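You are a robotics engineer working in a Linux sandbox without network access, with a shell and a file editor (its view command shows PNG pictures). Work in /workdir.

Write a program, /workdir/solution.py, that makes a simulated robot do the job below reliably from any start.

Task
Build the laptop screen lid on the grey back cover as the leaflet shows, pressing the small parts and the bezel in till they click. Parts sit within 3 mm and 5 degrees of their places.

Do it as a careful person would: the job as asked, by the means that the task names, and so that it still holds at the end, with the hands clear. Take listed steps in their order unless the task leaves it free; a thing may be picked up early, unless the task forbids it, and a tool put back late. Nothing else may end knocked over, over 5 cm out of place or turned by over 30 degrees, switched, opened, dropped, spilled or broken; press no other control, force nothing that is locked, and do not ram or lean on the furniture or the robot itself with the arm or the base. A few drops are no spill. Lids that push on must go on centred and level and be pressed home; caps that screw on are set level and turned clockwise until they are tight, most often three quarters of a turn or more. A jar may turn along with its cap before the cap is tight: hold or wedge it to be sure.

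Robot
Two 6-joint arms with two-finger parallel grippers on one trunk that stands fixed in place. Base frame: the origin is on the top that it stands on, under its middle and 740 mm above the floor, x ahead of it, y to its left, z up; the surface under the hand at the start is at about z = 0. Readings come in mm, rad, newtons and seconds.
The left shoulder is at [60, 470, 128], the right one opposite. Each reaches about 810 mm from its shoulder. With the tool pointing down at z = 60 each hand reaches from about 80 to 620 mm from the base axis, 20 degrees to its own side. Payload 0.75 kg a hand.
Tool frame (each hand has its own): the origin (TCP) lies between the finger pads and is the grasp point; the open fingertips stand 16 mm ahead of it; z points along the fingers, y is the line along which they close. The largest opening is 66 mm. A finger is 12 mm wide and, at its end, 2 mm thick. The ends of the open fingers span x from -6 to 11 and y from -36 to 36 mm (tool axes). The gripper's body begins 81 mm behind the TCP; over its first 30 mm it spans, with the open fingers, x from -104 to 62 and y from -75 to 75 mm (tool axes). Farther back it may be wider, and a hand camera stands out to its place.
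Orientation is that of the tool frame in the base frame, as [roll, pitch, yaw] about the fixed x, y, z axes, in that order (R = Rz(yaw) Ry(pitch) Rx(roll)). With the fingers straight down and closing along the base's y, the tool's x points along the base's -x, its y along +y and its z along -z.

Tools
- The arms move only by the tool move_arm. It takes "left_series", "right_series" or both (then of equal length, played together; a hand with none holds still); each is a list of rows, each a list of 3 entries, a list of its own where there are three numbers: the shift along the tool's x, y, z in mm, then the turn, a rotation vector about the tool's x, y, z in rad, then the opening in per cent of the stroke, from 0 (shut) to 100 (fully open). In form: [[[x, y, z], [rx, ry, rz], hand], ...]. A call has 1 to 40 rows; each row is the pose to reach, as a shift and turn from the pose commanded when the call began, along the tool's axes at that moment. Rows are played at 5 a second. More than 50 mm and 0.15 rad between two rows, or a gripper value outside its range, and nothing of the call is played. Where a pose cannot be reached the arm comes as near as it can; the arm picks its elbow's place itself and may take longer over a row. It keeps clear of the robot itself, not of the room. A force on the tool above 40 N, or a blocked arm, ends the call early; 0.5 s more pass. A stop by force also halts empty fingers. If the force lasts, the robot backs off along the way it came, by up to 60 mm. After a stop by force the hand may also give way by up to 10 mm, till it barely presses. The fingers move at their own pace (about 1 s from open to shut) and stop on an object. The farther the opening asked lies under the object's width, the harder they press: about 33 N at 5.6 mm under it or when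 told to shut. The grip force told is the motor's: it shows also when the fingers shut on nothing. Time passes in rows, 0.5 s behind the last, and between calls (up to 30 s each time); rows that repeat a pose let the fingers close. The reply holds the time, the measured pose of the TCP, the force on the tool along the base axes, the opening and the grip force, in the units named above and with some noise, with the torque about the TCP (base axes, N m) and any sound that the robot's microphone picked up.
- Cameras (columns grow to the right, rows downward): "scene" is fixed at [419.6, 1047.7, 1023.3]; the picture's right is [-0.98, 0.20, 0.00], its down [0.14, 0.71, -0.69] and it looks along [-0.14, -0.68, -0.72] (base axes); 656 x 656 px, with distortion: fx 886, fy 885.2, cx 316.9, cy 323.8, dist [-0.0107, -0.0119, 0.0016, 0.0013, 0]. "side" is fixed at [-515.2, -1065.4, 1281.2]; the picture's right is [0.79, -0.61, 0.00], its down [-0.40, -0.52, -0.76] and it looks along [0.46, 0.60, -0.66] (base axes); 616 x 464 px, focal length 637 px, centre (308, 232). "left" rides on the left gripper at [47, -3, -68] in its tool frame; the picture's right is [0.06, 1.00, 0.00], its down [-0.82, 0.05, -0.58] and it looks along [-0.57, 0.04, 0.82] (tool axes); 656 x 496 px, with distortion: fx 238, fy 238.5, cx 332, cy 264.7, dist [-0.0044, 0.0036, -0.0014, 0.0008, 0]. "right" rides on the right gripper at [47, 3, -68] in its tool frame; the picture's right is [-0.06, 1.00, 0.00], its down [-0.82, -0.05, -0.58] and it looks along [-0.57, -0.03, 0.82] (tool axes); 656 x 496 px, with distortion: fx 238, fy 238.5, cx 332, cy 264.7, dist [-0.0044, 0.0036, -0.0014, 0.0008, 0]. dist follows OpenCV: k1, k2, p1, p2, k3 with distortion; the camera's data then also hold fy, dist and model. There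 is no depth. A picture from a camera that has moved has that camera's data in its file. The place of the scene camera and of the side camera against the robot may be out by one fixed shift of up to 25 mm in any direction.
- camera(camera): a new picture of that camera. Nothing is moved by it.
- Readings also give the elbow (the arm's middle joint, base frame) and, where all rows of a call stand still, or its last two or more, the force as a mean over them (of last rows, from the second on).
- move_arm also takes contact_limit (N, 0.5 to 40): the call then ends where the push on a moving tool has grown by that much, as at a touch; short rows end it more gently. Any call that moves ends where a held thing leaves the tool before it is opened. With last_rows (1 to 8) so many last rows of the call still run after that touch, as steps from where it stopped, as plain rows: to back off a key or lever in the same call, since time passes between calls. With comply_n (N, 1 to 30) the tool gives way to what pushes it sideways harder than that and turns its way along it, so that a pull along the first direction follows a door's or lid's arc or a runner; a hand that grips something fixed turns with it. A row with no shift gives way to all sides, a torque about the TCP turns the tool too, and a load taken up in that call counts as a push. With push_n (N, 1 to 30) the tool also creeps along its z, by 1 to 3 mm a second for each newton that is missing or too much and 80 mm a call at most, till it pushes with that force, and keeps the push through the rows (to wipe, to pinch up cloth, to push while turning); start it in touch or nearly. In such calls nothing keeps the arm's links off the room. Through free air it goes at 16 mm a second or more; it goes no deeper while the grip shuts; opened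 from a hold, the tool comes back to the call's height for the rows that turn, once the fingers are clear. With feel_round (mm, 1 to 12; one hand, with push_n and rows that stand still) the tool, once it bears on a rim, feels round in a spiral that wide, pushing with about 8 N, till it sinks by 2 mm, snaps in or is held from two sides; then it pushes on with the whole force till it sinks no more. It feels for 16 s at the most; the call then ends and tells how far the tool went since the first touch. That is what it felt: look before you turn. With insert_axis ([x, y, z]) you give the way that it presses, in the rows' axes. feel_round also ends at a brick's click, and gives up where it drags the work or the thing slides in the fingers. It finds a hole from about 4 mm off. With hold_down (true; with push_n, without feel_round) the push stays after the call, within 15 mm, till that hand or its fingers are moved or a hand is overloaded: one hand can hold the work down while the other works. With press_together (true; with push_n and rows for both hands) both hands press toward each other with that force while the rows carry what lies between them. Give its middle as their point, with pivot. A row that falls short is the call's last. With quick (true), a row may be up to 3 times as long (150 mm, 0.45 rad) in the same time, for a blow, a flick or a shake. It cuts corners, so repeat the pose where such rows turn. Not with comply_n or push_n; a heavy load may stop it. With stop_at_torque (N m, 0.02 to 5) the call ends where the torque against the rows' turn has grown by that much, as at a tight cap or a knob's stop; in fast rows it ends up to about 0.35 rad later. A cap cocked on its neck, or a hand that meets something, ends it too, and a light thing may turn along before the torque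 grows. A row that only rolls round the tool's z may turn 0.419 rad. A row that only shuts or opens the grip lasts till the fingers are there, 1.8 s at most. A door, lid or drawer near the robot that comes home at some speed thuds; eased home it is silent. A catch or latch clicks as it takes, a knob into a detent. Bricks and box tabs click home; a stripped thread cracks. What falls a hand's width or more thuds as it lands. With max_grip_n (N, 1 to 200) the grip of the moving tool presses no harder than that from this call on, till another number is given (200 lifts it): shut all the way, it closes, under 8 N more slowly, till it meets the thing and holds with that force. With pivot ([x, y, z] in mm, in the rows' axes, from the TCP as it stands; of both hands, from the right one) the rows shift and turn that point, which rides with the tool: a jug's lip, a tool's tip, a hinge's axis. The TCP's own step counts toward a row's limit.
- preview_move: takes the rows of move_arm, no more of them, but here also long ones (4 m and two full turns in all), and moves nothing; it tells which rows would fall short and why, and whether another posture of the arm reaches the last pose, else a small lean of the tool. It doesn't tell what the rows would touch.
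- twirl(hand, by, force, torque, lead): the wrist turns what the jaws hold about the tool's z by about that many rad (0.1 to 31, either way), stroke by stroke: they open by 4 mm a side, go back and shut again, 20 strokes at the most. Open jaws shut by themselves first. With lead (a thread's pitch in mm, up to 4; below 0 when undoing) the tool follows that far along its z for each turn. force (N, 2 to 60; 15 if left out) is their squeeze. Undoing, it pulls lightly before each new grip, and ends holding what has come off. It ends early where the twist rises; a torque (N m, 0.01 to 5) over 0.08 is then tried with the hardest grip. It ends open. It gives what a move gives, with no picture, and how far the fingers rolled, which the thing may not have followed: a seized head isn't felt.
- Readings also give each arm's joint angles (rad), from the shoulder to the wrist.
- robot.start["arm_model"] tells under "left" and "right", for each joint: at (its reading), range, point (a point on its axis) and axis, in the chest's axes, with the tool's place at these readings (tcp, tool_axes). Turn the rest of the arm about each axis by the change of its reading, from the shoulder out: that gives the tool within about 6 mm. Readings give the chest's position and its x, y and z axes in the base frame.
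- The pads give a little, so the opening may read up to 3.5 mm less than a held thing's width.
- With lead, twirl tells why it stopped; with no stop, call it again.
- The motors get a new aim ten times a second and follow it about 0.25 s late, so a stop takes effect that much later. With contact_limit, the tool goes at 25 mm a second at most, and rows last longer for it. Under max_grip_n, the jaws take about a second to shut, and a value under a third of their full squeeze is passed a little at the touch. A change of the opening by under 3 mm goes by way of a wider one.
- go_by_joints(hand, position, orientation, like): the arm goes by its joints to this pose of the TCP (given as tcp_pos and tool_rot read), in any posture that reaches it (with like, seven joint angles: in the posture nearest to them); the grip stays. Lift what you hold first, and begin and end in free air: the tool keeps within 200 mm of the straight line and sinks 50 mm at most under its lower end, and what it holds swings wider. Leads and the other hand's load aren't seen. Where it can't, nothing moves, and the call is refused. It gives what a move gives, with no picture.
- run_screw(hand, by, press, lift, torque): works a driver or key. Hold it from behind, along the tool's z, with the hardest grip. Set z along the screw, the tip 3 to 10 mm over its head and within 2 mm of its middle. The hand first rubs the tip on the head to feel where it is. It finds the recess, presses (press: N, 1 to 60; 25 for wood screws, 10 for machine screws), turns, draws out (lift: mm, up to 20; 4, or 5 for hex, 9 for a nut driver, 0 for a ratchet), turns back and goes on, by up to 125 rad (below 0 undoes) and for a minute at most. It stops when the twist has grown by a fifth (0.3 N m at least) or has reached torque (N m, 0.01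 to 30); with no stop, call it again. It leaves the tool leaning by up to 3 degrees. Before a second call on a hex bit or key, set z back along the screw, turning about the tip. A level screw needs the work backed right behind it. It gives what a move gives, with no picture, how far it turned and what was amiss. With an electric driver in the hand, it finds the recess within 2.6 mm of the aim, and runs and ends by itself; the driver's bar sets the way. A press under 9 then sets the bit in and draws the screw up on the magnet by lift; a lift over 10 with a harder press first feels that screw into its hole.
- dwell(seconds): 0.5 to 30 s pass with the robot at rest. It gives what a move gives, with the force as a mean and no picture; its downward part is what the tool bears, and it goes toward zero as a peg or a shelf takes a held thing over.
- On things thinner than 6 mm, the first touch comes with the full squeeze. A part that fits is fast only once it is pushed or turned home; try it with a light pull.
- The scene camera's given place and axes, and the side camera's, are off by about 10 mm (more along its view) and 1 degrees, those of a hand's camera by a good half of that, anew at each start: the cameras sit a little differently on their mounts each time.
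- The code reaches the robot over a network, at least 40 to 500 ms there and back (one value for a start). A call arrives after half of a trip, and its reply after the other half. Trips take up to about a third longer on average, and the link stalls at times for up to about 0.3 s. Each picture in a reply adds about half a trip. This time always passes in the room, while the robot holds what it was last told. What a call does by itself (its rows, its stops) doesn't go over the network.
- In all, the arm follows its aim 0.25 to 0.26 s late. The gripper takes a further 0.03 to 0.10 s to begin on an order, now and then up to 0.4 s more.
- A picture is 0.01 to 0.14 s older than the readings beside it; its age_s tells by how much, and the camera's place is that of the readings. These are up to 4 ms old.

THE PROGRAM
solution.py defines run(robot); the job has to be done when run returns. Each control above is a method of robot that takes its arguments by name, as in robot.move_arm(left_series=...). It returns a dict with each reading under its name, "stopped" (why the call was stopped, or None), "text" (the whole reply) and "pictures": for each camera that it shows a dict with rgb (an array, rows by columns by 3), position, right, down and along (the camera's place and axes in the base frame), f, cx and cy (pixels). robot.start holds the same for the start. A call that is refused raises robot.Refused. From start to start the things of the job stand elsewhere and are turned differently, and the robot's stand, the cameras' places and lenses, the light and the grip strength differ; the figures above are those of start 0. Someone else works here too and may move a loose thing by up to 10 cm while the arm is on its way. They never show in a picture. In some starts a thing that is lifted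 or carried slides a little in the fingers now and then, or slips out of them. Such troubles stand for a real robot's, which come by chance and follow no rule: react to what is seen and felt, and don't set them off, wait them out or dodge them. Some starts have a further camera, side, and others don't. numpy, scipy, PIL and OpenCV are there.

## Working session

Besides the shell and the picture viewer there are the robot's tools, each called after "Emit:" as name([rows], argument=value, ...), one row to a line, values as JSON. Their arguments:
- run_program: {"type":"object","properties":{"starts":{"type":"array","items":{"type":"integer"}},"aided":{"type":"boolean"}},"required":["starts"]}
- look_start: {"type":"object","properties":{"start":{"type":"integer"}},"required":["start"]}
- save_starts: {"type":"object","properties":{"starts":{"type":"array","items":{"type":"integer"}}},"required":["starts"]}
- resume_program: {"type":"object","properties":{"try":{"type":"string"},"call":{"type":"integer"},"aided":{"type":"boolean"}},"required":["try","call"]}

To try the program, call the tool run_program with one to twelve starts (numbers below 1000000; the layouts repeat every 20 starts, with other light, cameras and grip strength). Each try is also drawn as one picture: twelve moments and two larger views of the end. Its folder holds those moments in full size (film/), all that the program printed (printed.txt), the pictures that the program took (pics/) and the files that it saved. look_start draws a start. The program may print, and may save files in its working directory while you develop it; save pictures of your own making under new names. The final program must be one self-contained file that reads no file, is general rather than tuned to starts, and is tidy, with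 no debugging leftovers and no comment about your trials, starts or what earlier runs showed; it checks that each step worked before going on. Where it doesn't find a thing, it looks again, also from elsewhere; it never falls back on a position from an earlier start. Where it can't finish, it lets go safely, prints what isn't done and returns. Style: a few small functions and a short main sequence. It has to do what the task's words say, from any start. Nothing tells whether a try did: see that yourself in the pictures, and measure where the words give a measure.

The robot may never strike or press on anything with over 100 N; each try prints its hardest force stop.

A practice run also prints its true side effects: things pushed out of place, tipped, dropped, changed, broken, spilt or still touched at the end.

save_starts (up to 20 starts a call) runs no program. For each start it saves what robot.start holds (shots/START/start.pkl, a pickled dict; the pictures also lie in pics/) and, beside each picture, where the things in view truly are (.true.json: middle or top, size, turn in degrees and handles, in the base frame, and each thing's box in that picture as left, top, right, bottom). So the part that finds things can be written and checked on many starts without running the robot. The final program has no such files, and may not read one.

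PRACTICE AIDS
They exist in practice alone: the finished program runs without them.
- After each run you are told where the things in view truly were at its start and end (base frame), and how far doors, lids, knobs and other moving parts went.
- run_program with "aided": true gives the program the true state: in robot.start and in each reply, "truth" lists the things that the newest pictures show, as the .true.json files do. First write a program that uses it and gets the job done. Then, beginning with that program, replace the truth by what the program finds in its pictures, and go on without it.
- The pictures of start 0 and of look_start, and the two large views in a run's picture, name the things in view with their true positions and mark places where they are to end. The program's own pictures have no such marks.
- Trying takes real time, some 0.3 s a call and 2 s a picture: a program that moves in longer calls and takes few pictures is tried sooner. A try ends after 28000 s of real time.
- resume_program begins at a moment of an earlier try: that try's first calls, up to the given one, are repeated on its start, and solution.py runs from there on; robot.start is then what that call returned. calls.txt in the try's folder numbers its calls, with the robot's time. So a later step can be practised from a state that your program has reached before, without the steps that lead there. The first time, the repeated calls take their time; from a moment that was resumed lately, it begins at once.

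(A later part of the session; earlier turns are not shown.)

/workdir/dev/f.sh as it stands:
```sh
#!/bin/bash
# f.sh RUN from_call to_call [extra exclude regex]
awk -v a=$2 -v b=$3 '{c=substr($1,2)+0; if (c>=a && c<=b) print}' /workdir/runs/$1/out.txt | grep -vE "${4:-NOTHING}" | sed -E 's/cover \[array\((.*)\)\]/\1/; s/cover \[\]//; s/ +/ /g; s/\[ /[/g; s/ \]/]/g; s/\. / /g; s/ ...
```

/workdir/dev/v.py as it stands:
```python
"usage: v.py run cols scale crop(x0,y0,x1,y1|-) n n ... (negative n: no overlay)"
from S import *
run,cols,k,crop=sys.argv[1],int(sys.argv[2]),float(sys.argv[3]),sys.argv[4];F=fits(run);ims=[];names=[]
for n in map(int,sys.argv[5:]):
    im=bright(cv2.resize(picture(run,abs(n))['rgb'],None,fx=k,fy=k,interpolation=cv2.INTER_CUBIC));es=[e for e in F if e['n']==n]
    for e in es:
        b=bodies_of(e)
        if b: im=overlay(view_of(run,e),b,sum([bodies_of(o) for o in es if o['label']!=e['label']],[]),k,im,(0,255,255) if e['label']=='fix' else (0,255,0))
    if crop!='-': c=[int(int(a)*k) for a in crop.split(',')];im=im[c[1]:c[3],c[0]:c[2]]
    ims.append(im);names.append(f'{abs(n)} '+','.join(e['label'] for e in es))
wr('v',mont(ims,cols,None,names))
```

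View /workdir/view/v.png

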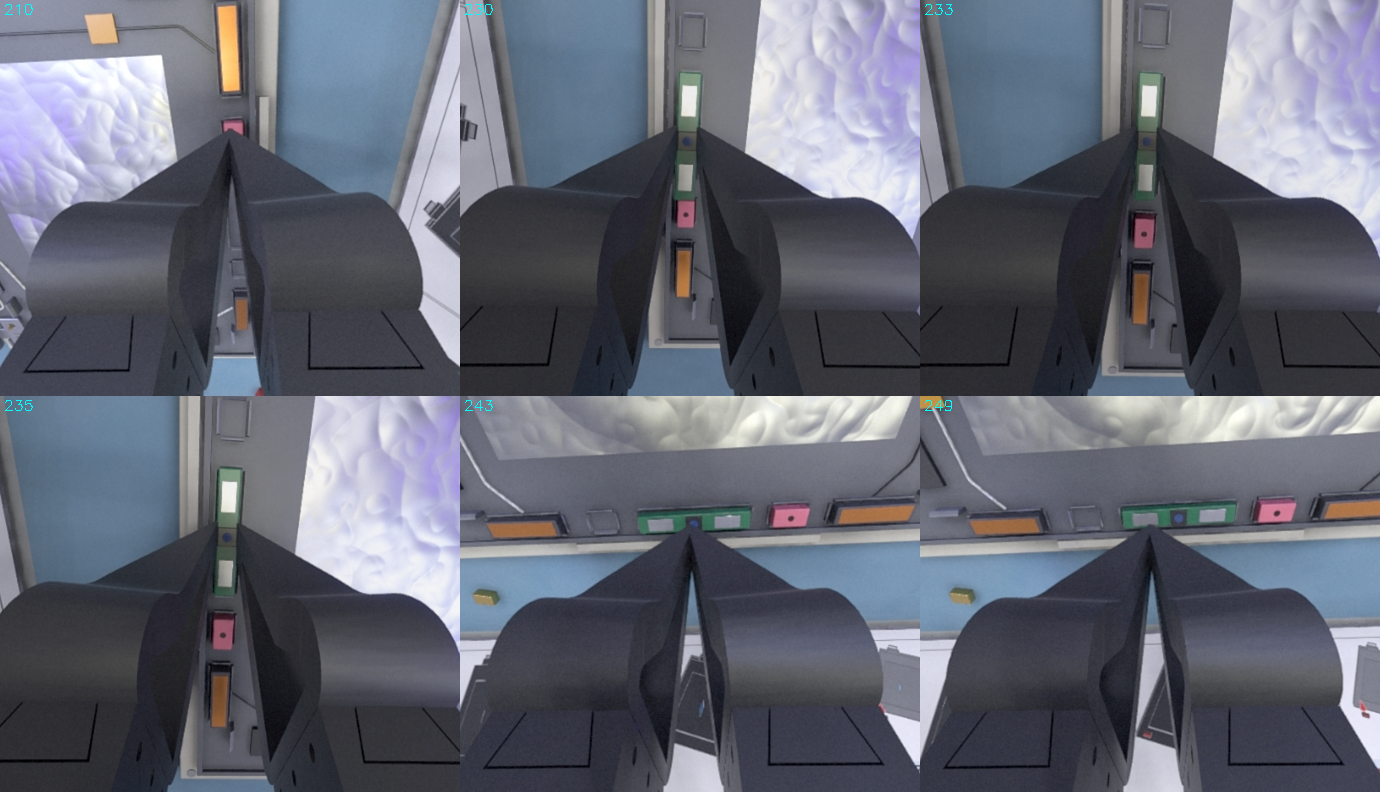

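```bash
cd /workdir && for s in 0 1 2 4 5 7 9 10 11 12 13 15; do echo -n "$s: "; grep -h "heard" runs/017_start$s/out.txt | sed 's/.*heard: //' | tr -d ' ' | tr ',\n' '  ' | sed 's/snap/s/g; s/pop/P/g' | tr -d ' '; grep END runs/017_start$s/out.txt | sed 's/.*END//'; done; a=$(grep "===== bezel" runs/017_start11/out.txt | sed 's/\[//; s/ .*//'); dev/f.sh 017_start11 $a $((a+130)) "loose|fix|travel|large|see|miss"
```

```text
0: sssssssssss {'snap': 11} real 2479 cpu 173
1: ssssssPssssssss {'snap': 14, 'pop': 1} real 3188 cpu 264
2: ssPs {'snap': 3, 'pop': 1} real 2832 cpu 341
4: ssssssPsss {'snap': 9, 'pop': 1} real 2214 cpu 240
5: sssssPsPsPsP {'snap': 8, 'pop': 4} real 1392 cpu 108
7: ssssssssssPPssssss {'snap': 16, 'pop': 2} real 1949 cpu 142
9: ssssssssssssssPs {'snap': 15, 'pop': 1} real 1951 cpu 146
10: ssssssssssssss {'snap': 14} real 1892 cpu 135
11: ssssssssPssPssssssPss {'snap': 18, 'pop': 3} real 1940 cpu 143
12: sPssssPsssssssssss {'snap': 16, 'pop': 2} real 1874 cpu 145
13: sssssssssssssPssPs {'snap': 16, 'pop': 2} real 1794 cpu 124
15: ssPsPs {'snap': 4, 'pop': 2} real 1763 cpu 177
[390] SITS panel 0.9 [0.3 -0.3 0.9 -0.1 -0 0]
[390] TRUE panel [3 1 12 0 0 0] tilt 0 [12.0, 34.0] est-true [0.3 -1.3 0.9] 
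[390] ===== bezel
[390] == move bezel right 0.9 grasp [-86 0 6 0 0 -90] from [350.9 -369.6 5.4 -0.4 -4.2 90.4] to [311.1 50.5 9.1 0 0 0.5]
[397] at grasp [0.3 -0.4 0.6 0 -0.2 -0.2] bias [0.1 -1.4 -0.5 -1.2 2.6 2.3]
[398] width 31.7
[400] TRUE bezel [33 -420 25 0 0 90] tilt 4 [25.0, 51.0] est-true [8.2 -0.6 11.4] 
[405] TRUE bezel [-1 8 35 0 0 0] tilt 1 [35.0, 48.0] est-true [-0.9 -4.3 -0.3] 
[410] TRUE bezel [1 5 16 0 0 0] tilt 1 [16.0, 32.0] est-true [-0.5 -1.3 1.3] 
[415] TRUE bezel [1 3 18 0 0 0] tilt 1 [18.0, 31.0] est-true [-0.4 1.5 -1.1] 
[421] TRUE bezel [0 -1 16 0 0 0] tilt 1 [16.0, 32.0] est-true [0.2 9.3 0.7] 
[426] TRUE bezel [0 -7 13 0 0 0] tilt 3 [13.0, 36.0] est-true [0 7.8 4.2] 
[427] press 0 [-0.3 -0.9 0.6 -0.2 -0 -0.1] [-1.4, -3.0, 3.0] 31.7
[429] TRUE bezel [0 -9 9 0 0 0] tilt 1 [9.0, 25.0] est-true [-0.3 10.7 -0.9] 
[429] TOUCH bezel [-0.3 1.7 -1 -1.4 0.5 -0]
[433] TRUE bezel [0 -9 32 0 0 0] tilt 2 [32.0, 53.0] est-true [-0.5 -2 4.6] 
[440] TRUE bezel [0 3 16 0 0 0] tilt 1 [16.0, 30.0] est-true [0 -0.3 0.9] 
[448] TRUE bezel [1 1 18 0 0 0] tilt 0 [18.0, 28.0] est-true [-0.7 3 -1.9] 
[453] TRUE bezel [1 -2 16 0 0 0] tilt 1 [16.0, 31.0] est-true [0.3 9.9 0.4] 
[458] TRUE bezel [0 -9 13 0 0 0] tilt 2 [13.0, 35.0] est-true [-0.2 12.4 3.4] 
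[461] TRUE bezel [0 -12 10 0 0 0] tilt 3 [10.0, 36.0] est-true [0.5 15.2 6] 
[465] TRUE bezel [0 -13 10 0 0 0] tilt 3 [10.0, 38.0] est-true [-0.3 12.7 7.2] 
[466] press 0 [-0.7 -1.2 2.2 -0.6 -0.4 -0.4] [-0.6, -1.9, 4.7] 31.7
[468] TRUE bezel [0 -14 9 0 0 0] tilt 2 [9.0, 28.0] est-true [-0.8 12.5 4] 
[468] TOUCH bezel [-0.8 -1.5 3.9 -1.7 -1.6 -0.5]
[469] press 3 [-0.7 -1.5 3.8 -1.7 -1.6 -0.5] [-0.2, -1.3, 9.9] 31.7
[473] SITS bezel 0.66 [-1.1 -1.4 1.4 0.5 -0.1 0]
[473] TRUE bezel [0 -14 9 0 0 0] tilt 1 [9.0, 24.0] est-true [-1.1 12.6 1.5] [1., 0]
[478] poke [-86 0 18.1] 3 [0.3 0 2.6 0.5 -0.3 0] [-0.6, 1.7, 11.1]
[479] poke [-86 0 18.1] 7 [0.1 -0.3 2.5 0.6 -0.2 -0] [-1.3, 3.2, 13.7]
[480] poke [-86 0 18.1] 10 [-0.1 -0.4 2.4 0.7 -0.1 0.1] [-1.1, 3.7, 17.6]
[481] poke [-86 0 18.1] 13 [-0 -0.9 2.4 0.9 -0 0.1] [-0.7, 2.9, 24.6]
[483] TRUE bezel [0 -15 9 0 0 0] tilt 1 [9.0, 25.0] est-true [-1.1 13.6 1.5] [1., 0]
[487] poke [89 30 18.1] 3 [1.1 -1.2 5.1 -0.4 -0.6 -0.2] [-1.4, 1.0, 11.3]
[488] poke [89 30 18.1] 7 [1.3 -1.4 5 -0.3 -0.6 -0.2] [-1.7, 2.7, 13.8]
[489] poke [89 30 18.1] 10 [1.7 -1.5 4.5 -0.3 -0.5 -0.2] [-3.0, 4.2, 19.5]
[490] poke [89 30 18.1] 13 [2.2 -1.6 4.2 -0.1 -0.5 -0.2] [-2.9, 3.8, 22.7]
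[492] TRUE bezel [1 -16 9 0 0 0] tilt 1 [9.0, 24.0] est-true [-2.1 14.6 1.5] [1., 0]
[497] poke [-0 137 18.1] 3 [-1.5 1.2 -2.3 0.5 0.6 0.1] [-0.4, 1.2, 3.1]
[498] poke [-0 137 18.1] 7 [-1.5 1.1 -2.6 0.7 0.7 0.1] [-1.4, 2.2, 14.1]
[499] poke [-0 137 18.1] 10 [-1.5 1 -2.7 0.8 0.8 0.1] [-1.0, 1.9, 18.7]
[500] poke [-0 137 18.1] 13 [-1.5 1 -2.9 0.9 0.9 0.1] [-3.3, 3.0, 24.4]
[502] TEXT heard: pop
[502] TRUE bezel [1 -16 9 0 0 0] tilt 1 [9.0, 24.0] est-true [-2.1 14.6 1.5] [1., 0]
[507] poke [0 -137 18.1] 3 [0.4 -0.2 -1.3 0.2 -0.7 -0.1] [-0.1, -0.4, 5.7]
[508] poke [0 -137 18.1] 7 [0.5 -0.3 -1.5 0.1 -0.6 -0.1] [-1.4, -3.7, 13.9]
[509] poke [0 -137 18.1] 10 [0.6 -0.3 -1.5 -0 -0.6 -0] [-1.7, -2.3, 19.4]
[510] poke [0 -137 18.1] 13 [0.6 -0.3 -1.5 -0.1 -0.5 -0.1] [-2.2, -3.5, 25.0]
[512] TRUE bezel [1 -16 9 0 0 0] tilt 1 [9.0, 24.0] est-true [-2.1 14.6 1.5] [1., 0]
[512] PRINT the bezel did not click
[512] == move bezel left 5.4 grasp [-86 0 6 0 0 -90] from [310 49 10.5 0.5 -0.1 0.5] to [311.1 50.5 9.1 0 0 0.5]
```

```bash
cd /workdir && dev/f.sh 017_start11 400 429 "loose|travel|large"; python3 dev/v.py 017_start11 2 1.1 - 420 421 425 426
```

```text
[400] see bezel 400 0.82/148 [-0.1 0.1 0.2 0.2 0.2 0] [41.2 -420.6 36.4 -0.3 -3.7 89.3]
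[400] TRUE bezel [33 -420 25 0 0 90] tilt 4 [25.0, 51.0] est-true [8.2 -0.6 11.4] 
[404] fix right 404 0.57/79 [-0.4 -0.1 0.2 -0.4 -0.4 -0.3]
[405] fix left 405 0.63/738 [-0.5 -0 0.5 -0 -0.1 0.1]
[405] see bezel 404 0.73/128 [0.1 0.2 -0.2 -0.1 0.1 0] [-1.9 0 35 -0.7 -0.2 -0.2]
[405] see bezel 405 0.62/346 [-0 3.7 -0.4 -0.6 0.3 0.2] [-1.9 3.7 34.7 -1.2 0.1 -0]
[405] TRUE bezel [-1 8 35 0 0 0] tilt 1 [35.0, 48.0] est-true [-0.9 -4.3 -0.3] 
[409] fix right 409 0.74/228 [0 0.4 -1.2 0.3 0.9 0.4]
[410] fix left 410 0.63/411 [0.4 -0.1 -0.1 -0.2 -0.3 0.1]
[410] see bezel 409 0.62/110 [-0.3 0.9 -2 -0.5 1.1 -0.1] [0.3 3.1 13.4 0.6 1.6 0.2]
[410] see bezel 410 0.60/339 [0.3 0.6 3.9 0.5 -2.4 0] [0.5 3.7 17.3 1.1 -0.8 0.3]
[410] TRUE bezel [1 5 16 0 0 0] tilt 1 [16.0, 32.0] est-true [-0.5 -1.3 1.3] 
[410] miss [-0.5 -3.7 -6.2 -1.1 0.8 -0.3]
[414] fix right 414 0.75/217 [-0 -0.1 0.1 -0.1 0.2 -0]
[415] fix left 415 0.65/439 [0.1 0 0.2 -0 0 0.1]
[415] see bezel 414 0.59/104 [-0.3 0.3 -3.4 -0.6 2 -0.2] [0.2 1.3 13.6 -0.2 1.3 -0.2]
[415] see bezel 415 0.51/298 [0.3 3.2 3.3 -0.1 -2.1 0] [0.6 4.5 16.9 -0.3 -0.7 -0.1]
[415] TRUE bezel [1 3 18 0 0 0] tilt 1 [18.0, 31.0] est-true [-0.4 1.5 -1.1] 
[415] miss [-0.5 -4.5 -5.8 0.3 0.7 0.1]
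[420] fix right 420 0.79/229 [0.1 0.1 -0.2 0 0.5 0]
[421] fix left 421 0.64/401 [-0 -0.1 0 -0.1 -0.1 -0]
[421] see bezel 420 0.68/117 [-0.2 0.5 -2.5 -0.4 1.5 0] [-0.2 1.7 13.5 0.5 1.9 -0.1]
[421] see bezel 421 0.56/342 [0.3 6.6 3.2 -0.8 -1.9 0.1] [0.2 8.3 16.7 -0.3 -0 -0.1]
[421] TRUE bezel [0 -1 16 0 0 0] tilt 1 [16.0, 32.0] est-true [0.2 9.3 0.7] 
[421] miss [-0.1 -8.3 -5.6 0.3 0 0.1]
[425] fix right 425 0.80/223 [0 0.4 0 -0.2 -0.3 -0]
[426] fix left 426 0.63/449 [-0 0.1 0.3 -0 -0 -0]
[426] see bezel 425 0.56/95 [-0.3 -0.5 -2.1 -0.2 1.3 -0.1] [-0.2 1.4 15.9 0.3 0.6 -0]
[426] see bezel 426 0.58/330 [0.2 -0.6 1.3 0.3 -0.8 -0.1] [0 0.8 17.2 0.6 -0.2 -0.1]
[426] TRUE bezel [0 -7 13 0 0 0] tilt 3 [13.0, 36.0] est-true [0 7.8 4.2] 
[426] miss [0 -0.8 -6.1 -0.6 0.2 0.1]
[427] press 0 [-0.3 -0.9 0.6 -0.2 -0 -0.1] [-1.4, -3.0, 3.0] 31.7
[428] fix right 428 0.82/213 [0.1 0.9 -0.2 -0 0.2 0.1]
[429] fix left 429 0.54/277 [0.1 -0.7 0.5 0.5 0 -0.1]
[429] see bezel 428 0.63/107 [-0.1 -0.6 -0.6 -0.5 0.3 0.1] [-0.3 -0.6 8.7 -0.8 0.5 0]
[429] see bezel 429 0.48/214 [-0 2.2 -0.6 -0.6 0 -0.1] [-0.3 1.7 8.1 -1.4 0.5 -0]
[429] TRUE bezel [0 -9 9 0 0 0] tilt 1 [9.0, 25.0] est-true [-0.3 10.7 -0.9] 
[429] TOUCH bezel [-0.3 1.7 -1 -1.4 0.5 -0]
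```

View /workdir/view/v.png

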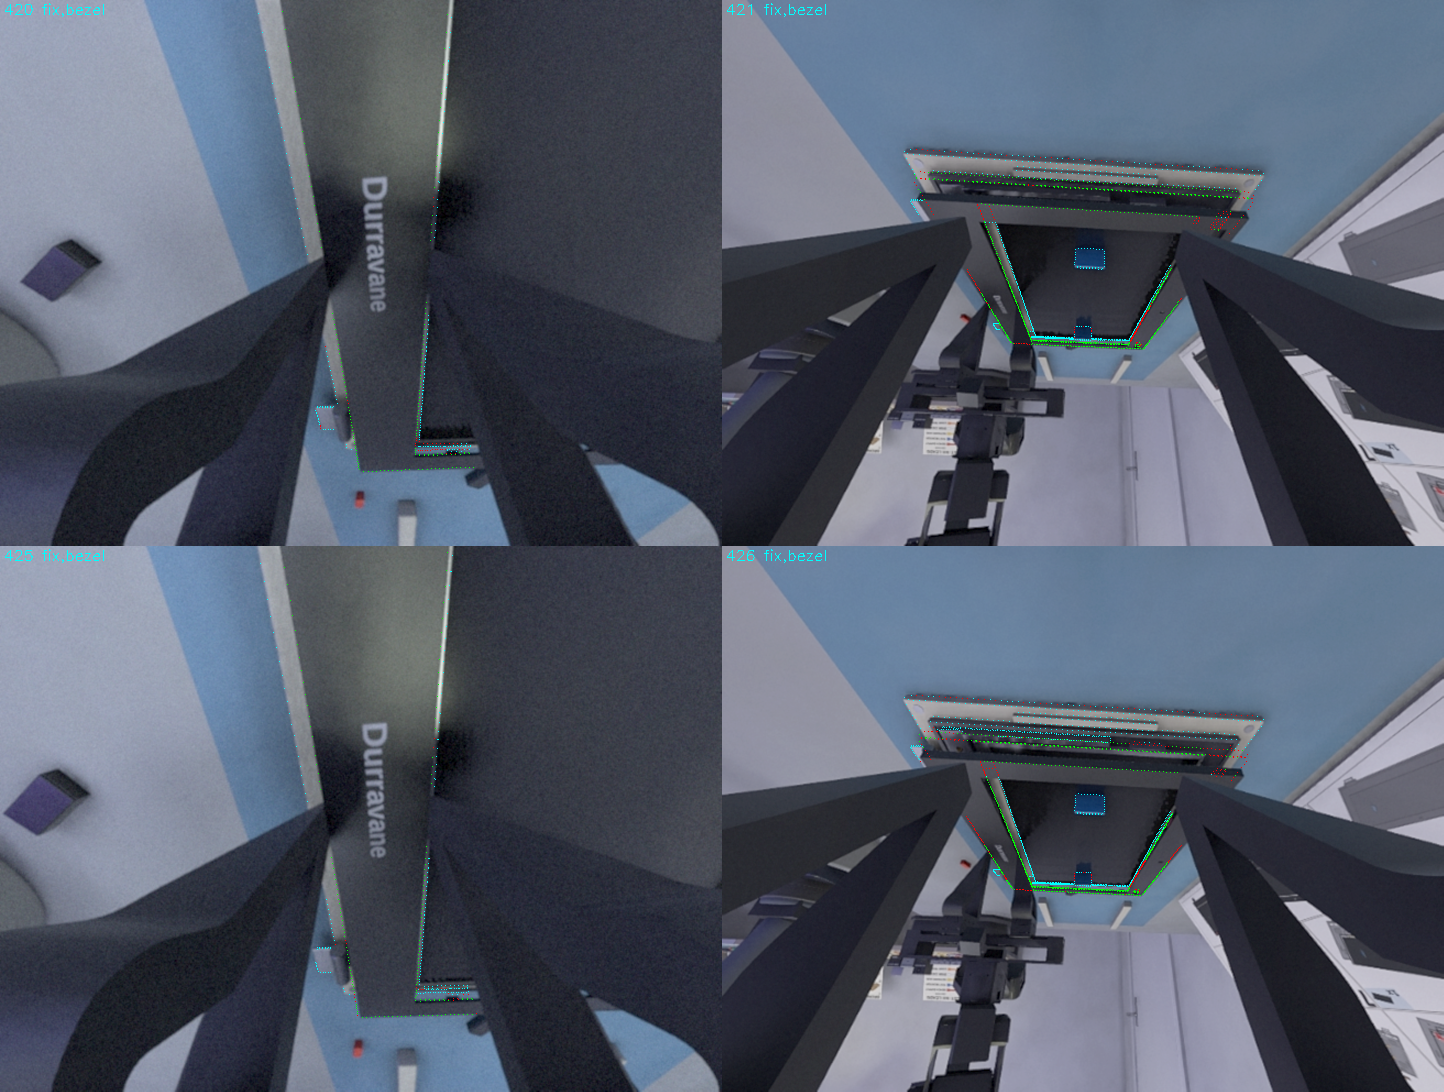

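```bash
cd /workdir && cat > dev/pops.sh <<'E'
#!/bin/bash
# pops.sh RUN: context of each pop
dev/f.sh $1 0 9999 "loose|fix|travel|large|see|miss|== move|width|at grasp" | grep -B${2:-4} -A${3:-3} "heard: pop" | cut -c1-130
E
chmod +x dev/pops.sh; for s in 1 2 4 9 12; do echo "######## $s"; dev/pops.sh 017_start$s 5 3; done
```

```text
######## 1
[245] TOUCH webcam [0.4 0.1 0.5 -0 0.4 -0]
[245] TRUE webcam [92 0 10 0 0 0] tilt 0 [10.0, 17.0] est-true [-0.2 0.1 -0.5] [1., 0]
[246] press 3 [0.3 -0.6 0 -0.3 0.6 0.1] [-0.8, 1.2, 8.4] 7.9
[247] TEXT heard: snap
[247] press 6 [0.3 -1.2 -0.3 -0.5 0.7 0.2] [-3.1, 4.6, 12.9] 7.9
[248] TEXT heard: pop
[249] TEXT heard: snap
[250] ===== catch
[260] TRUE catch [-169 -148 28 0 0 74] tilt 0 [28.0, 35.0] est-true [-0.9 1.1 0.3] [1., 0]
######## 2
[186] poke [91.4 76.3 15.1] 10 [0.5 -1.3 1.4 0.4 -1 0.3] [0.8, -0.3, 22.6]
[188] TRUE aerial [92 84 9 0 0 180] tilt 0 [9.0, 16.0] est-true [-0.7 1.7 1.2] 
[188] PRINT the aerial did not click
[204] PRINT the fingers did not get down beside the aerial
[218] PRINT the aerial is not in the fingers as it should be
[230] TEXT heard: pop
[243] PRINT the fingers did not get down beside the aerial
[264] TRUE aerial [-33 -225 31 0 0 97] tilt 2 [31.0, 38.0] est-true [-0.2 -0.3 0.4] [1., 1]
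[266] TRUE aerial [95 -83 39 0 0 0] tilt 1 [39.0, 46.0] est-true [-0.9 -0.9 0.2] [1., 1]
######## 4
[237] TRUE webcam [92 2 14 0 0 -179] tilt 1 [14.0, 21.0] est-true [0.2 -2.8 0.7] 
[238] TEXT heard: snap
[238] press 0 [-0.1 -1.6 0.6 1 -0.8 -0] [-2.9, 3.9, -0.1] 7.8
[239] TOUCH webcam [-0.2 -1.4 1.1 1 -0.9 -0.2]
[239] TRUE webcam [91 1 9 0 0 -179] tilt 0 [9.0, 16.0] est-true [0.2 -2.4 1.1] 
[240] TEXT heard: pop
[246] poke [91.4 0 15.1] 0 [0.4 -1.3 1.4 -0.9 0.1 -0.3] [0.4, -0.4, 2.2]
[247] TEXT heard: snap
[247] poke [91.4 0 15.1] 3 [0.3 -1.2 1.3 -0.8 0.2 -0.3] [-3.7, 5.2, 8.0]
######## 9
[617] TRUE bumper [91 -126 24 0 0 180] tilt 2 [24.0, 31.0] est-true [0.3 0.2 0.4] 
[618] TEXT heard: snap
[618] press 0 [0.2 0.3 1.6 -0 0.8 0.4] [-2.7, -1.8, 4.5] 6.0
[619] TOUCH bumper [0 0.1 1.5 0 0.8 0.3]
[619] TRUE bumper [90 -126 14 0 0 180] tilt 2 [14.0, 22.0] est-true [0 0.1 1.5] 
[620] TEXT heard: pop
[626] TEXT heard: snap
[626] poke [90 -126 22] 0 [-0.8 -0 1.3 -0.5 0.2 0.1] [-4.6, -3.4, 3.2]
[628] TRUE bumper [91 -126 15 0 0 -179] tilt 0 [15.0, 22.0] est-true [-1.1 -0.1 0.7] 
######## 12
[75] TRUE left hinge [-89 111 19 0 0 0] tilt 1 [19.0, 31.0] est-true [0 -0.4 2.2] 
[76] TEXT heard: snap
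[76] press 0 [-0.4 0.8 0.1 0.8 1.1 0.1] [0.1, 3.2, 3.2] 24.8
[77] TRUE left hinge [-90 113 8 0 0 0] tilt 1 [8.0, 19.0] est-true [0.6 -0.8 1.7] [0., 1]
[77] TOUCH left hinge [-0.1 0.2 0.7 0.5 0.2 -0]
[79] TEXT heard: pop
[81] SITS left hinge 0.89 [-0.1 0.1 0.2 -0.6 -0.2 0]
[81] TRUE left hinge [-90 113 9 0 0 0] tilt 0 [9.0, 18.0] est-true [0.6 -0.9 0.2] [0., 1]
[85] TEXT heard: snap
--
[159] press 0 [1.1 0.8 1 -0.2 -0.1 0] [-1.8, -1.9, 1.8] 7.8
[160] TOUCH aerial [0.7 0.2 0.9 0.2 -0.2 -0.4]
[160] TRUE aerial [93 -84 10 0 0 180] tilt 0 [10.0, 17.0] est-true [-0.9 -1.1 -0.1] 
[161] TEXT heard: snap
[161] press 3 [0.7 0.3 0.5 0.1 -0 -0.3] [-5.4, -4.2, 8.0] 8.0
[162] TEXT heard: pop
[169] TEXT heard: snap
[169] poke [91.4 -85.3 15.1] 0 [0.4 1.2 2 0.6 -0.4 0.1] [-2.6, -3.3, 2.9]
[171] TRUE aerial [92 -85 9 0 0 179] tilt 0 [9.0, 16.0] est-true [0.1 0.1 0.7] 
```

```bash
cd /workdir && dev/f.sh 017_start2 150 170 "loose|fix|travel|large|see|miss|== move|width|at grasp" | cut -c1-130; sed -n 152,162p runs/017_start2/calls.txt; echo; echo "### 9"; a=$(grep "===== bumper" runs/017_start9/out.txt | head -1| sed 's/\[//; s/ .*//'); dev/f.sh 017_start9 $a 620 "loose|fix|travel|large|see|miss|width|at grasp" | cut -c1-130
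```

```text
[153] TRUE aerial [93 85 14 0 0 180] tilt 1 [14.0, 21.0] est-true [-1 -0.3 1.7] [1., 0]
[154] press 0 [0.1 0.2 2.2 -0.3 -0.7 0.3] [-0.8, 1.1, 2.3] 7.9
[155] TOUCH aerial [-0.1 0.2 2 -0.4 -0.7 0.2]
[155] TRUE aerial [92 85 10 0 0 180] tilt 0 [10.0, 16.0] est-true [-0.7 0.5 1] [1., 0]
[156] press 3 [-0.1 0.3 1.1 -0.4 -0.6 0.2] [-0.4, 0.8, 10.3] 7.9
[157] press 6 [-0.1 0.2 1 -0.5 -0.6 0.3] [0.9, -0.5, 15.5] 7.9
[164] poke [91.4 85.3 15.1] 0 [-1.2 0.7 1.6 0 -0.2 0] [-1.3, 2.5, 4.6]
[165] poke [91.4 85.3 15.1] 3 [-1.1 0.7 1.5 0 -0.2 0] [0.6, 1.3, 8.4]
[166] poke [91.4 85.3 15.1] 6 [-1 0.4 1.2 -0.2 -0.2 0.1] [2.3, -1.6, 15.6]
[167] poke [91.4 85.3 15.1] 10 [-1 0.3 1.1 -0.2 -0.2 0.1] [-0.3, 0.8, 22.5]
[169] TRUE aerial [92 85 9 0 0 180] tilt 0 [9.0, 16.0] est-true [-0.7 0.7 1.2] [1., 0]
152 331.8 s move_arm
153 331.9 s camera
154 334.2 s move_arm
155 334.3 s camera
156 336.6 s move_arm
157 338.6 s move_arm
158 339.7 s move_arm
159 340.9 s move_arm
160 343.1 s move_arm
161 345.1 s move_arm
162 345.2 s camera

### 9
[478] ===== bumper
[478] == move bumper left 0.0 grasp [0 0 4.6 0 0 90] from [202.9 -63.8 -0.2 -0 0 65.9] to [464.5 105.8 14 0 0 -2.8]
[487] TRUE bumper [-161 -56 28 0 0 -105] tilt 0 [28.0, 36.0] est-true [-2.5 2.4 1.7] [0., 1]
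[490] TRUE bumper [89 124 43 0 0 180] tilt 1 [43.0, 51.0] est-true [-0.9 2.7 -4] [0., 1]
[495] TRUE bumper [92 123 28 0 0 180] tilt 1 [28.0, 36.0] est-true [-0.8 2.1 -4] [0., 1]
[496] press 0 [0.1 -0.1 0.6 -0.2 -0 -0.3] [-2.4, 2.3, 2.2] 6.0
[497] TOUCH bumper [0.2 -0.2 0.9 -0.2 -0.1 -0.4]
[497] TRUE bumper [91 124 18 0 0 180] tilt 1 [18.0, 26.0] est-true [-0.8 1.8 -3.1] [0., 1]
[498] press 3 [0.3 -0.3 0.7 -0.2 -0.1 -0.4] [-3.9, 2.2, 7.4] 6.0
[505] poke [90 126 22] 0 [0.8 -0.2 3.6 0.2 -0.3 0.2] [-4.6, 4.5, 7.1]
[506] poke [90 126 22] 3 [1 -0.3 3.5 0.2 -0.3 0.2] [-3.8, 4.1, 8.4]
[507] poke [90 126 22] 6 [1.1 0.1 3.1 0.3 -0.2 0.2] [-3.6, 4.4, 14.9]
[508] poke [90 126 22] 10 [1.4 0.2 2.8 0.4 -0.1 0.3] [-4.1, 5.0, 21.6]
[510] TRUE bumper [91 124 16 0 0 -176] tilt 10 [16.0, 26.0] est-true [-0.5 1.5 -1.1] 
[514] poke [90 126 22] 0 [1.8 -1.5 4.1 -0.4 -0.7 -0.1] [-4.2, 4.3, 5.3]
[515] poke [90 126 22] 3 [2 -2 4.1 -0.5 -0.7 -0.1] [-3.2, 3.1, 8.6]
[516] poke [90 126 22] 6 [2.1 -2.4 4 -0.5 -0.7 -0.1] [-0.8, 1.5, 12.1]
[517] poke [90 126 22] 10 [2.3 -2.7 3.8 -0.6 -0.7 -0.1] [-1.7, 1.3, 18.6]
[519] TRUE bumper [91 123 14 0 0 -176] tilt 17 [14.0, 26.0] est-true [-0.5 2.5 0.9] 
[519] PRINT the bumper did not click
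[519] == move bumper left 5.4 grasp [0 0 4.6 0 0 -90] from [465 105.3 14.9 -0.1 -0.2 -3.2] to [464.5 105.8 14 0 0 -2.8]
[521] == move bumper left 0.4 grasp [0 0 4.6 0 0 -90] from [464.7 105.5 18.2 -0 -0 179.2] to [464.5 105.8 14 0 0 -2.8]
[523] == move bumper left 0.6 grasp [0 0 4.6 0 0 -90] from [464.7 101.9 18 0 -0 1.1] to [464.5 105.8 14 0 0 -2.8]
[536] TRUE bumper [92 122 41 0 0 -178] tilt 16 [41.0, 53.0] est-true [-0.8 1.2 3.8] 
[538] TRUE bumper [90 125 35 0 0 1] tilt 17 [35.0, 47.0] est-true [-1.2 1 3.9] 
[546] TRUE bumper [91 123 19 0 0 0] tilt 17 [19.0, 31.0] est-true [-0.5 0.9 4.6] 
[548] TRUE bumper [92 125 19 0 0 0] tilt 17 [19.0, 31.0] est-true [-1.4 0.5 4.8] 
[549] press 0 [0 0.2 4.3 0.2 -0.2 0] [-0.5, 1.3, 5.7] 6.0
[550] TOUCH bumper [0 -0.3 3.8 0.5 0.1 0]
[550] TRUE bumper [91 125 14 0 0 0] tilt 17 [14.0, 26.0] est-true [-1 0.7 3.8] 
[551] press 3 [0.4 -0.5 3.4 0.4 0.1 -0] [-3.0, 2.1, 9.6] 6.0
[559] TEXT heard: snap
[559] poke [90 126 22] 0 [1.1 -0.8 1.3 -0.3 -0.3 0] [-3.2, 2.1, 2.7]
[561] TRUE bumper [91 126 15 0 0 -2] tilt 0 [15.0, 22.0] est-true [-0.6 -0.4 2.8] 
[561] ===== bumper
[598] == move bumper right 5.7 grasp [1 0 6 0 -20 0] from [432 -321.5 -0.1 -0 -0 22] to [452.3 -145.9 14 0 0 -2.8]
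[600] == move bumper right 5.7 grasp [-0 -1.6 6.6 0 30 90] from [432 -319 -0.4 -0 -0 23.7] to [452.3 -145.9 14 0 0 177.2]
[611] TRUE bumper [77 -300 27 0 0 30] tilt 2 [27.0, 35.0] est-true [-1.3 0.9 0.6] 
[613] TRUE bumper [93 -126 37 0 0 -179] tilt 2 [37.0, 45.0] est-true [0.4 0.4 0.4] 
[617] TRUE bumper [91 -126 24 0 0 180] tilt 2 [24.0, 31.0] est-true [0.3 0.2 0.4] 
[618] TEXT heard: snap
[618] press 0 [0.2 0.3 1.6 -0 0.8 0.4] [-2.7, -1.8, 4.5] 6.0
[619] TOUCH bumper [0 0.1 1.5 0 0.8 0.3]
[619] TRUE bumper [90 -126 14 0 0 180] tilt 2 [14.0, 22.0] est-true [0 0.1 1.5] 
[620] TEXT heard: pop
```

```bash
cd /workdir && cat > dev/k.sh <<'E'
#!/bin/bash
# k.sh RUN kind nth ncalls [exclude]
a=$(grep "===== $2" runs/$1/out.txt | sed -n ${3}p | sed 's/\[//; s/ .*//'); dev/f.sh $1 $a $((a+$4)) "${5:-loose|fix|travel|large|see|miss|width|at grasp}" | cut -c1-${6:-140}
E
chmod +x dev/k.sh; dev/k.sh 017_start0 cap 2 42 "loose|travel|large|miss"; echo; dev/k.sh 017_start1 bumper 2 36 "loose|travel|large|miss"; echo;  dev/k.sh 017_start9 bumper 1 18 "loose|travel|large|miss"
```

```text
[841] TRUE cap [-110 -111 12 0 0 180] tilt 0 [12.0, 20.0] est-true [-0 -0.8 4.3] [1., 1]
[841] ===== cap
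[841] == move cap left 2.0 grasp [0 0 4.6 0 0 0] from [275.1 55.1 18.1 0 -0 178.7] to [263.4 171.3 12 0 0 -2.2]
[844] fix left 844 0.71/617 [0.4 -0.5 0.7 -0.2 0.1 0.1]
[844] see cap 844 0.72/23 [0.9 0.4 -0 -0 -0 -0.6] [-93.1 -3.2 18.1 0 0 -179.7]
[844] == move cap left 2.0 grasp [0 0 4.6 0 0 180] from [276.1 55.5 18.1 0 0 178.1] to [263.4 171.3 12 0 0 -2.2]
[846] fix left 846 0.56/780 [-0.3 -1.4 0.8 0 0.2 0]
[846] see cap 846 0.76/22 [-7.4 1 -0 -0 -0 -0.2] [-100.6 -2.5 18.1 0 0 -179.9]
[851] fix left 851 0.43/393 [-0.5 0.5 0 -0.2 -0.9 0]
[851] see cap 851 0.80/32 [-2 -0.8 -0 0 -0 -0] [-102.5 -3.3 18.1 -0 0 -180]
[855] at grasp [0.3 0.8 -0.5 0.5 -0 0.1] bias [0 9.3 9.9 1.7 -3.6 0.8]
[856] width 0.0
[856] PRINT the cap is not in the fingers as it should be
[859] fix left 859 0.63/1209 [-0.1 0.2 0.6 -0.1 0.1 0.1]
[859] == move cap left 16.0 grasp [0.5 0 5.3 0 -10 0] from [474.6 183.1 5.6 0 0 -1.2] to [263.4 171.3 12 0 0 -2.2]
[861] fix left 861 0.83/269 [-1.1 -1.1 0.6 -0 -0.3 0.2]
[861] see cap 861 0.77/18 [-0 0 0 0 -0 -0.4] [98.5 130.6 5.6 0 -0 0.8]
[866] fix left 866 0.85/223 [0 -0 0.4 0.3 0.1 0]
[866] see cap 866 0.75/19 [-0.2 0 0 0 -0 -0.2] [98.4 130.6 5.7 0 -0 0.6]
[872] at grasp [-1.5 3.7 -9.2 0.3 0.4 0.1] bias [0.7 27 13.7 14.5 -2 -3.9]
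[875] PRINT the fingers did not get down beside the cap
[876] == move cap left 16.3 grasp [0 0 4.6 0 0 180] from [472.6 181.9 5.7 0 -0 -1.6] to [263.4 171.3 12 0 0 -2.2]
[878] fix left 878 0.43/345 [-2.4 -0.3 -1.1 0.4 0.1 0]
[878] see cap 878 0.28/14 [8.2 0.2 -0 -0 -0 0.2] [98.4 130.6 5.7 0 -0 0.6]
[878] PRINT the cap is not where it was seen
[881] fix left 881 0.50/485 [-0.2 -2.3 0.9 0.5 0.3 -0]
[883] fix left 883 0.82/487 [-0.6 -1 -0.1 0.1 -0 -0.1]

[874] TRUE bumper [90 -127 15 0 0 179] tilt 0 [15.0, 22.0] est-true [1.3 1.1 -0.1] 
[874] ===== bumper
[874] == move bumper left 15.7 grasp [-0 1 6 0 20 -90] from [467.1 50.6 5.7 0 0 172.3] to [454.7 85.2 14 0 0 -177.4]
[877] fix left 877 0.49/171 [-0.7 0 0.5 0.2 -0.2 0.2]
[877] see bumper 877 0.31/3 [0.2 -3.1 -0 0 -0 2.3] [100.8 90.8 5.7 0 0 169.6]
[877] PRINT the bumper is not where it was seen
[879] fix left 879 0.64/677 [-0.3 -0 0 0 0.1 0.1]
[881] fix left 881 0.67/657 [-0.8 -0.7 -0 -0 0.2 0.1]
[884] fix left 884 0.77/1099 [-0.1 -0.4 0.4 0.1 0.2 0.2]
[887] fix right 887 0.67/288 [0.2 2.4 0.4 0.1 -0.1 0.2]
[889] fix right 889 0.72/820 [0.5 2.6 -0.2 0.1 -0.2 0.2]
[894] fix left 894 0.60/498 [-0.5 -0.5 -0.3 0.1 -0.1 0.2]
[896] fix left 896 0.60/468 [-1 -0.6 -0.2 -0 0 0.2]
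[898] fix left 898 0.61/620 [-0.6 -0.3 0.1 -0.1 0 0.2]

[478] ===== bumper
[478] == move bumper left 0.0 grasp [0 0 4.6 0 0 90] from [202.9 -63.8 -0.2 -0 0 65.9] to [464.5 105.8 14 0 0 -2.8]
[480] fix left 480 0.47/388 [1.4 -0.4 1.2 -0.9 -0.1 -0.3]
[480] see bumper 480 0.81/30 [0 0 -0 0 -0 -0.7] [-162.4 -55.9 -0.3 0 -0 74.4]
[483] fix left 483 0.43/163 [-0.7 2.7 3 -0.2 -0.2 -0]
[483] see bumper 483 0.82/28 [-1.2 2.7 -0 -0 0 0.1] [-163.7 -53.3 -0.3 0 -0 74.5]
[484] at grasp [-0.1 -0.4 0.2 0.9 0.3 -0.1] bias [0 0.6 -0.3 0.7 -0.5 0.1]
[485] width 6.0
[487] fix left 487 0.53/324 [-0.3 0.1 2.1 1.2 -0.2 0.3]
[487] see bumper 487 0.75/9 [-0.3 0.2 -0 -0 -0 0.1] [-163.5 -53.6 29.7 0.1 -0.7 74.8]
[487] TRUE bumper [-161 -56 28 0 0 -105] tilt 0 [28.0, 36.0] est-true [-2.5 2.4 1.7] [0., 1]
[490] fix left 490 0.54/246 [-1.6 0.7 -0.2 0 0 0.3]
[490] see bumper 490 0.52/6 [0 -0.4 -0 0 0 0] [88.1 126.7 39 0.1 0.2 0.3]
[490] see bumper 490 0.53/6 [0 -0.5 0 0 0 0] [88.1 126.6 39 0.1 0.2 0.3]
[490] TRUE bumper [89 124 43 0 0 180] tilt 1 [43.0, 51.0] est-true [-0.9 2.7 -4] [0., 1]
[495] fix left 495 0.59/218 [0.2 -0.6 0 -0.4 -0.2 -0.1]
[495] TRUE bumper [92 123 28 0 0 180] tilt 1 [28.0, 36.0] est-true [-0.8 2.1 -4] [0., 1]
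[496] press 0 [0.1 -0.1 0.6 -0.2 -0 -0.3] [-2.4, 2.3, 2.2] 6.0
```

```bash
cd /workdir && dev/k.sh 017_start0 cap 1 36 "loose|travel|large|miss"; echo; dev/k.sh 017_start1 bumper 1 33 "loose|travel|large|miss"
```

```text
[628] TRUE bezel [1 0 9 0 0 0] tilt 0 [9.0, 18.0] est-true [-1.5 -1 -0.9] [1., 0]
[628] ===== cap
[628] == move cap left 1.5 grasp [0 0 4.6 0 0 0] from [143.1 199.5 -0.2 -0 -0 11.5] to [263.4 171.3 12 0 0 -2.2]
[630] fix left 630 0.57/206 [-0.8 -0.2 -1.5 -0.3 -0.6 0.1]
[630] see cap 630 0.58/35 [0 0 -0.1 -0 -0 -0.1] [-233.6 135.2 -0.9 -0 -0 13]
[635] fix left 635 0.54/140 [0.1 0.2 -0.5 0.1 -0.1 -0.3]
[635] see cap 635 0.31/24 [-0.4 0.4 -0.1 -0 -0 -2.1] [-233.6 135.2 -0.9 -0 -0 13]
[638] at grasp [-0.1 0.3 -0.4 0 0 -0.2] bias [-0.4 12 5.3 -0.8 0.7 1.9]
[639] width 28.5
[641] fix left 641 0.65/126 [0.6 0.3 -0.2 -0.1 0.1 0.1]
[641] see cap 641 0.49/28 [-0.8 -0.1 -0 -0 0 0.1] [-232.4 133.1 29.2 -0.8 -0.3 13.3]
[641] see cap 641 0.47/27 [-0.9 -0.1 -0 -0 -0 0.1] [-232.5 133.1 29.2 -0.8 -0.3 13.2]
[641] TRUE cap [-232 133 30 0 0 13] tilt 1 [30.0, 38.0] est-true [-0.4 0.1 -0.8] [1., 0]
[643] fix left 643 0.56/465 [-0.5 -0.3 -0.4 0 0.2 0.2]
[643] see cap 643 0.58/22 [-1.5 0.3 -0 0 -0 -0.1] [-111.7 110.5 37.9 -0.5 0.1 -0]
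[643] see cap 643 0.57/22 [-1.6 0.2 0 0 -0 -0.1] [-111.8 110.4 37.9 -0.5 0.1 -0]
[643] TRUE cap [-109 110 37 0 0 0] tilt 0 [37.0, 45.0] est-true [-2.7 0.5 0.9] [1., 0]
[648] fix left 648 0.47/367 [0.1 -0.3 0.1 0 -0 -0.1]
[648] TRUE cap [-107 109 24 0 0 0] tilt 1 [24.0, 32.0] est-true [-2.5 0.5 1.2] [1., 0]
[649] press 0 [-0.1 -2.2 5.9 0 0.4 0.1] [-0.8, 1.7, 9.4] 28.5
[650] fix left 650 0.45/307 [0 0 -0.6 -0.1 -0.1 0.1]
[650] TOUCH cap [-0.1 -2.2 5.3 -0.1 0.4 0.2]
[650] TRUE cap [-108 110 17 0 0 0] tilt 1 [17.0, 25.0] est-true [-2.2 -0.2 0.3] [1., 0]
[653] fix left 653 0.56/478 [-0.5 -0.1 -0.5 0 0.2 0.1]
[653] see cap 653 0.58/24 [-1.7 -0.1 -0 0 0 0.1] [-111.4 108.9 38.9 -0.7 -0.1 0.2]
[653] see cap 653 0.67/23 [1.5 0 0 0 0 -0] [-108.2 109.2 38.9 -0.7 -0.1 0.1]
[653] TRUE cap [-107 109 38 0 0 0] tilt 1 [38.0, 46.0] est-true [-4.4 -0.1 0.9] [1., 0]
[657] fix left 657 0.45/330 [-0.1 -0.3 0.1 -0.2 0 -0]
[657] TRUE cap [-106 110 23 0 0 0] tilt 1 [23.0, 31.0] est-true [-3.8 0.5 1] [1., 0]
[658] press 0 [-0.4 -1.5 6.5 -0 0.4 0.1] [-3.2, 3.1, 10.2] 28.5
[659] fix left 659 0.45/309 [0.1 -0 -0.2 0.1 -0.1 0.1]
[659] TOUCH cap [-0.3 -1.5 6.3 0.1 0.3 0.2]
[659] TRUE cap [-106 110 18 0 0 0] tilt 0 [18.0, 26.0] est-true [-4.4 0.5 0.3] [1., 0]
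[662] fix left 662 0.57/489 [-0.5 -0.1 -0.5 -0 0.1 0.1]
[662] see cap 662 0.55/23 [-1.1 0 -0 0 0 0] [-111.5 109 39.6 -0.6 0.1 0.1]
[662] see cap 662 0.56/24 [-1.2 -0 0 0 0 0] [-111.5 108.9 39.6 -0.6 0.1 0.1]
[662] TRUE cap [-106 109 39 0 0 0] tilt 1 [39.0, 47.0] est-true [-5.5 -0 0.6] [1., 0]

[530] TRUE cap [-110 -112 12 0 0 180] tilt 0 [12.0, 20.0] est-true [-0.9 -0.6 -0.5] [0., 1]
[530] ===== bumper
[530] == move bumper left 0.1 grasp [0 0 4.6 0 0 -90] from [378.9 432.1 -0 -0 -0 96] to [454.7 85.2 14 0 0 -177.4]
[533] see bumper 533 0.76/33 [-0 0 -0 0 -0 -0.1] [32 475.2 -0.3 -0 -0.1 93.5]
[538] see bumper 538 0.76/42 [0.2 -1.8 -0 0 0 3.1] [32.2 473.4 -0.3 -0 -0.1 96.5]
[544] at grasp [0 1 0.7 -0.1 -0.4 -0.2] bias [10.3 -2.3 9 20.8 2.9 -11.4]
[545] width 6.5
[547] see bumper 547 0.56/7 [1.5 0.2 0 -0 0 0.1] [35.9 470.8 27.2 -0 -0 96.7]
[547] see bumper 547 0.57/7 [1.6 0.2 -0 -0 -0 0] [36 470.9 27.2 -0 -0 96.7]
[547] TRUE bumper [33 471 28 0 0 97] tilt 87 [28.0, 35.0] est-true [2.9 -0.2 -0.8] 
[549] fix left 549 0.77/270 [-1 -0.8 0.5 0.3 -0.3 -0.2]
[549] see bumper 549 0.55/8 [0.1 -0.1 0 -0 -0 0.1] [93.1 123.7 47.4 -0.2 1 -179.9]
[549] see bumper 549 0.42/6 [0.1 -0.1 0 0 -0 0.1] [93.1 123.6 47.4 -0.2 1 -179.9]
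[549] TRUE bumper [93 124 47 0 0 180] tilt 87 [47.0, 54.0] est-true [0.1 -0.3 0.4] [0., 1]
[557] fix left 557 0.76/218 [0.6 0.3 0.3 -0 0.2 0.2]
[557] TRUE bumper [94 124 30 0 0 180] tilt 87 [30.0, 37.0] est-true [0.1 -0.8 0.1] [0., 1]
```

```bash
cd /workdir && python3 dev/v.py 017_start1 4 2.5 250,150,410,300 533 538 547 549 && cp view/v.png view/v1.png && python3 dev/v.py 017_start0 4 2.5 250,150,410,300 630 635 641 643 -648 -650 653 662 && python3 -c "
import cv2,numpy as np
a,b=cv2.imread('view/v1.png'),cv2.imread('view/v.png');cv2.imwrite('view/v.png',np.vstack([a,b]))"
```

```text
(no output)
```

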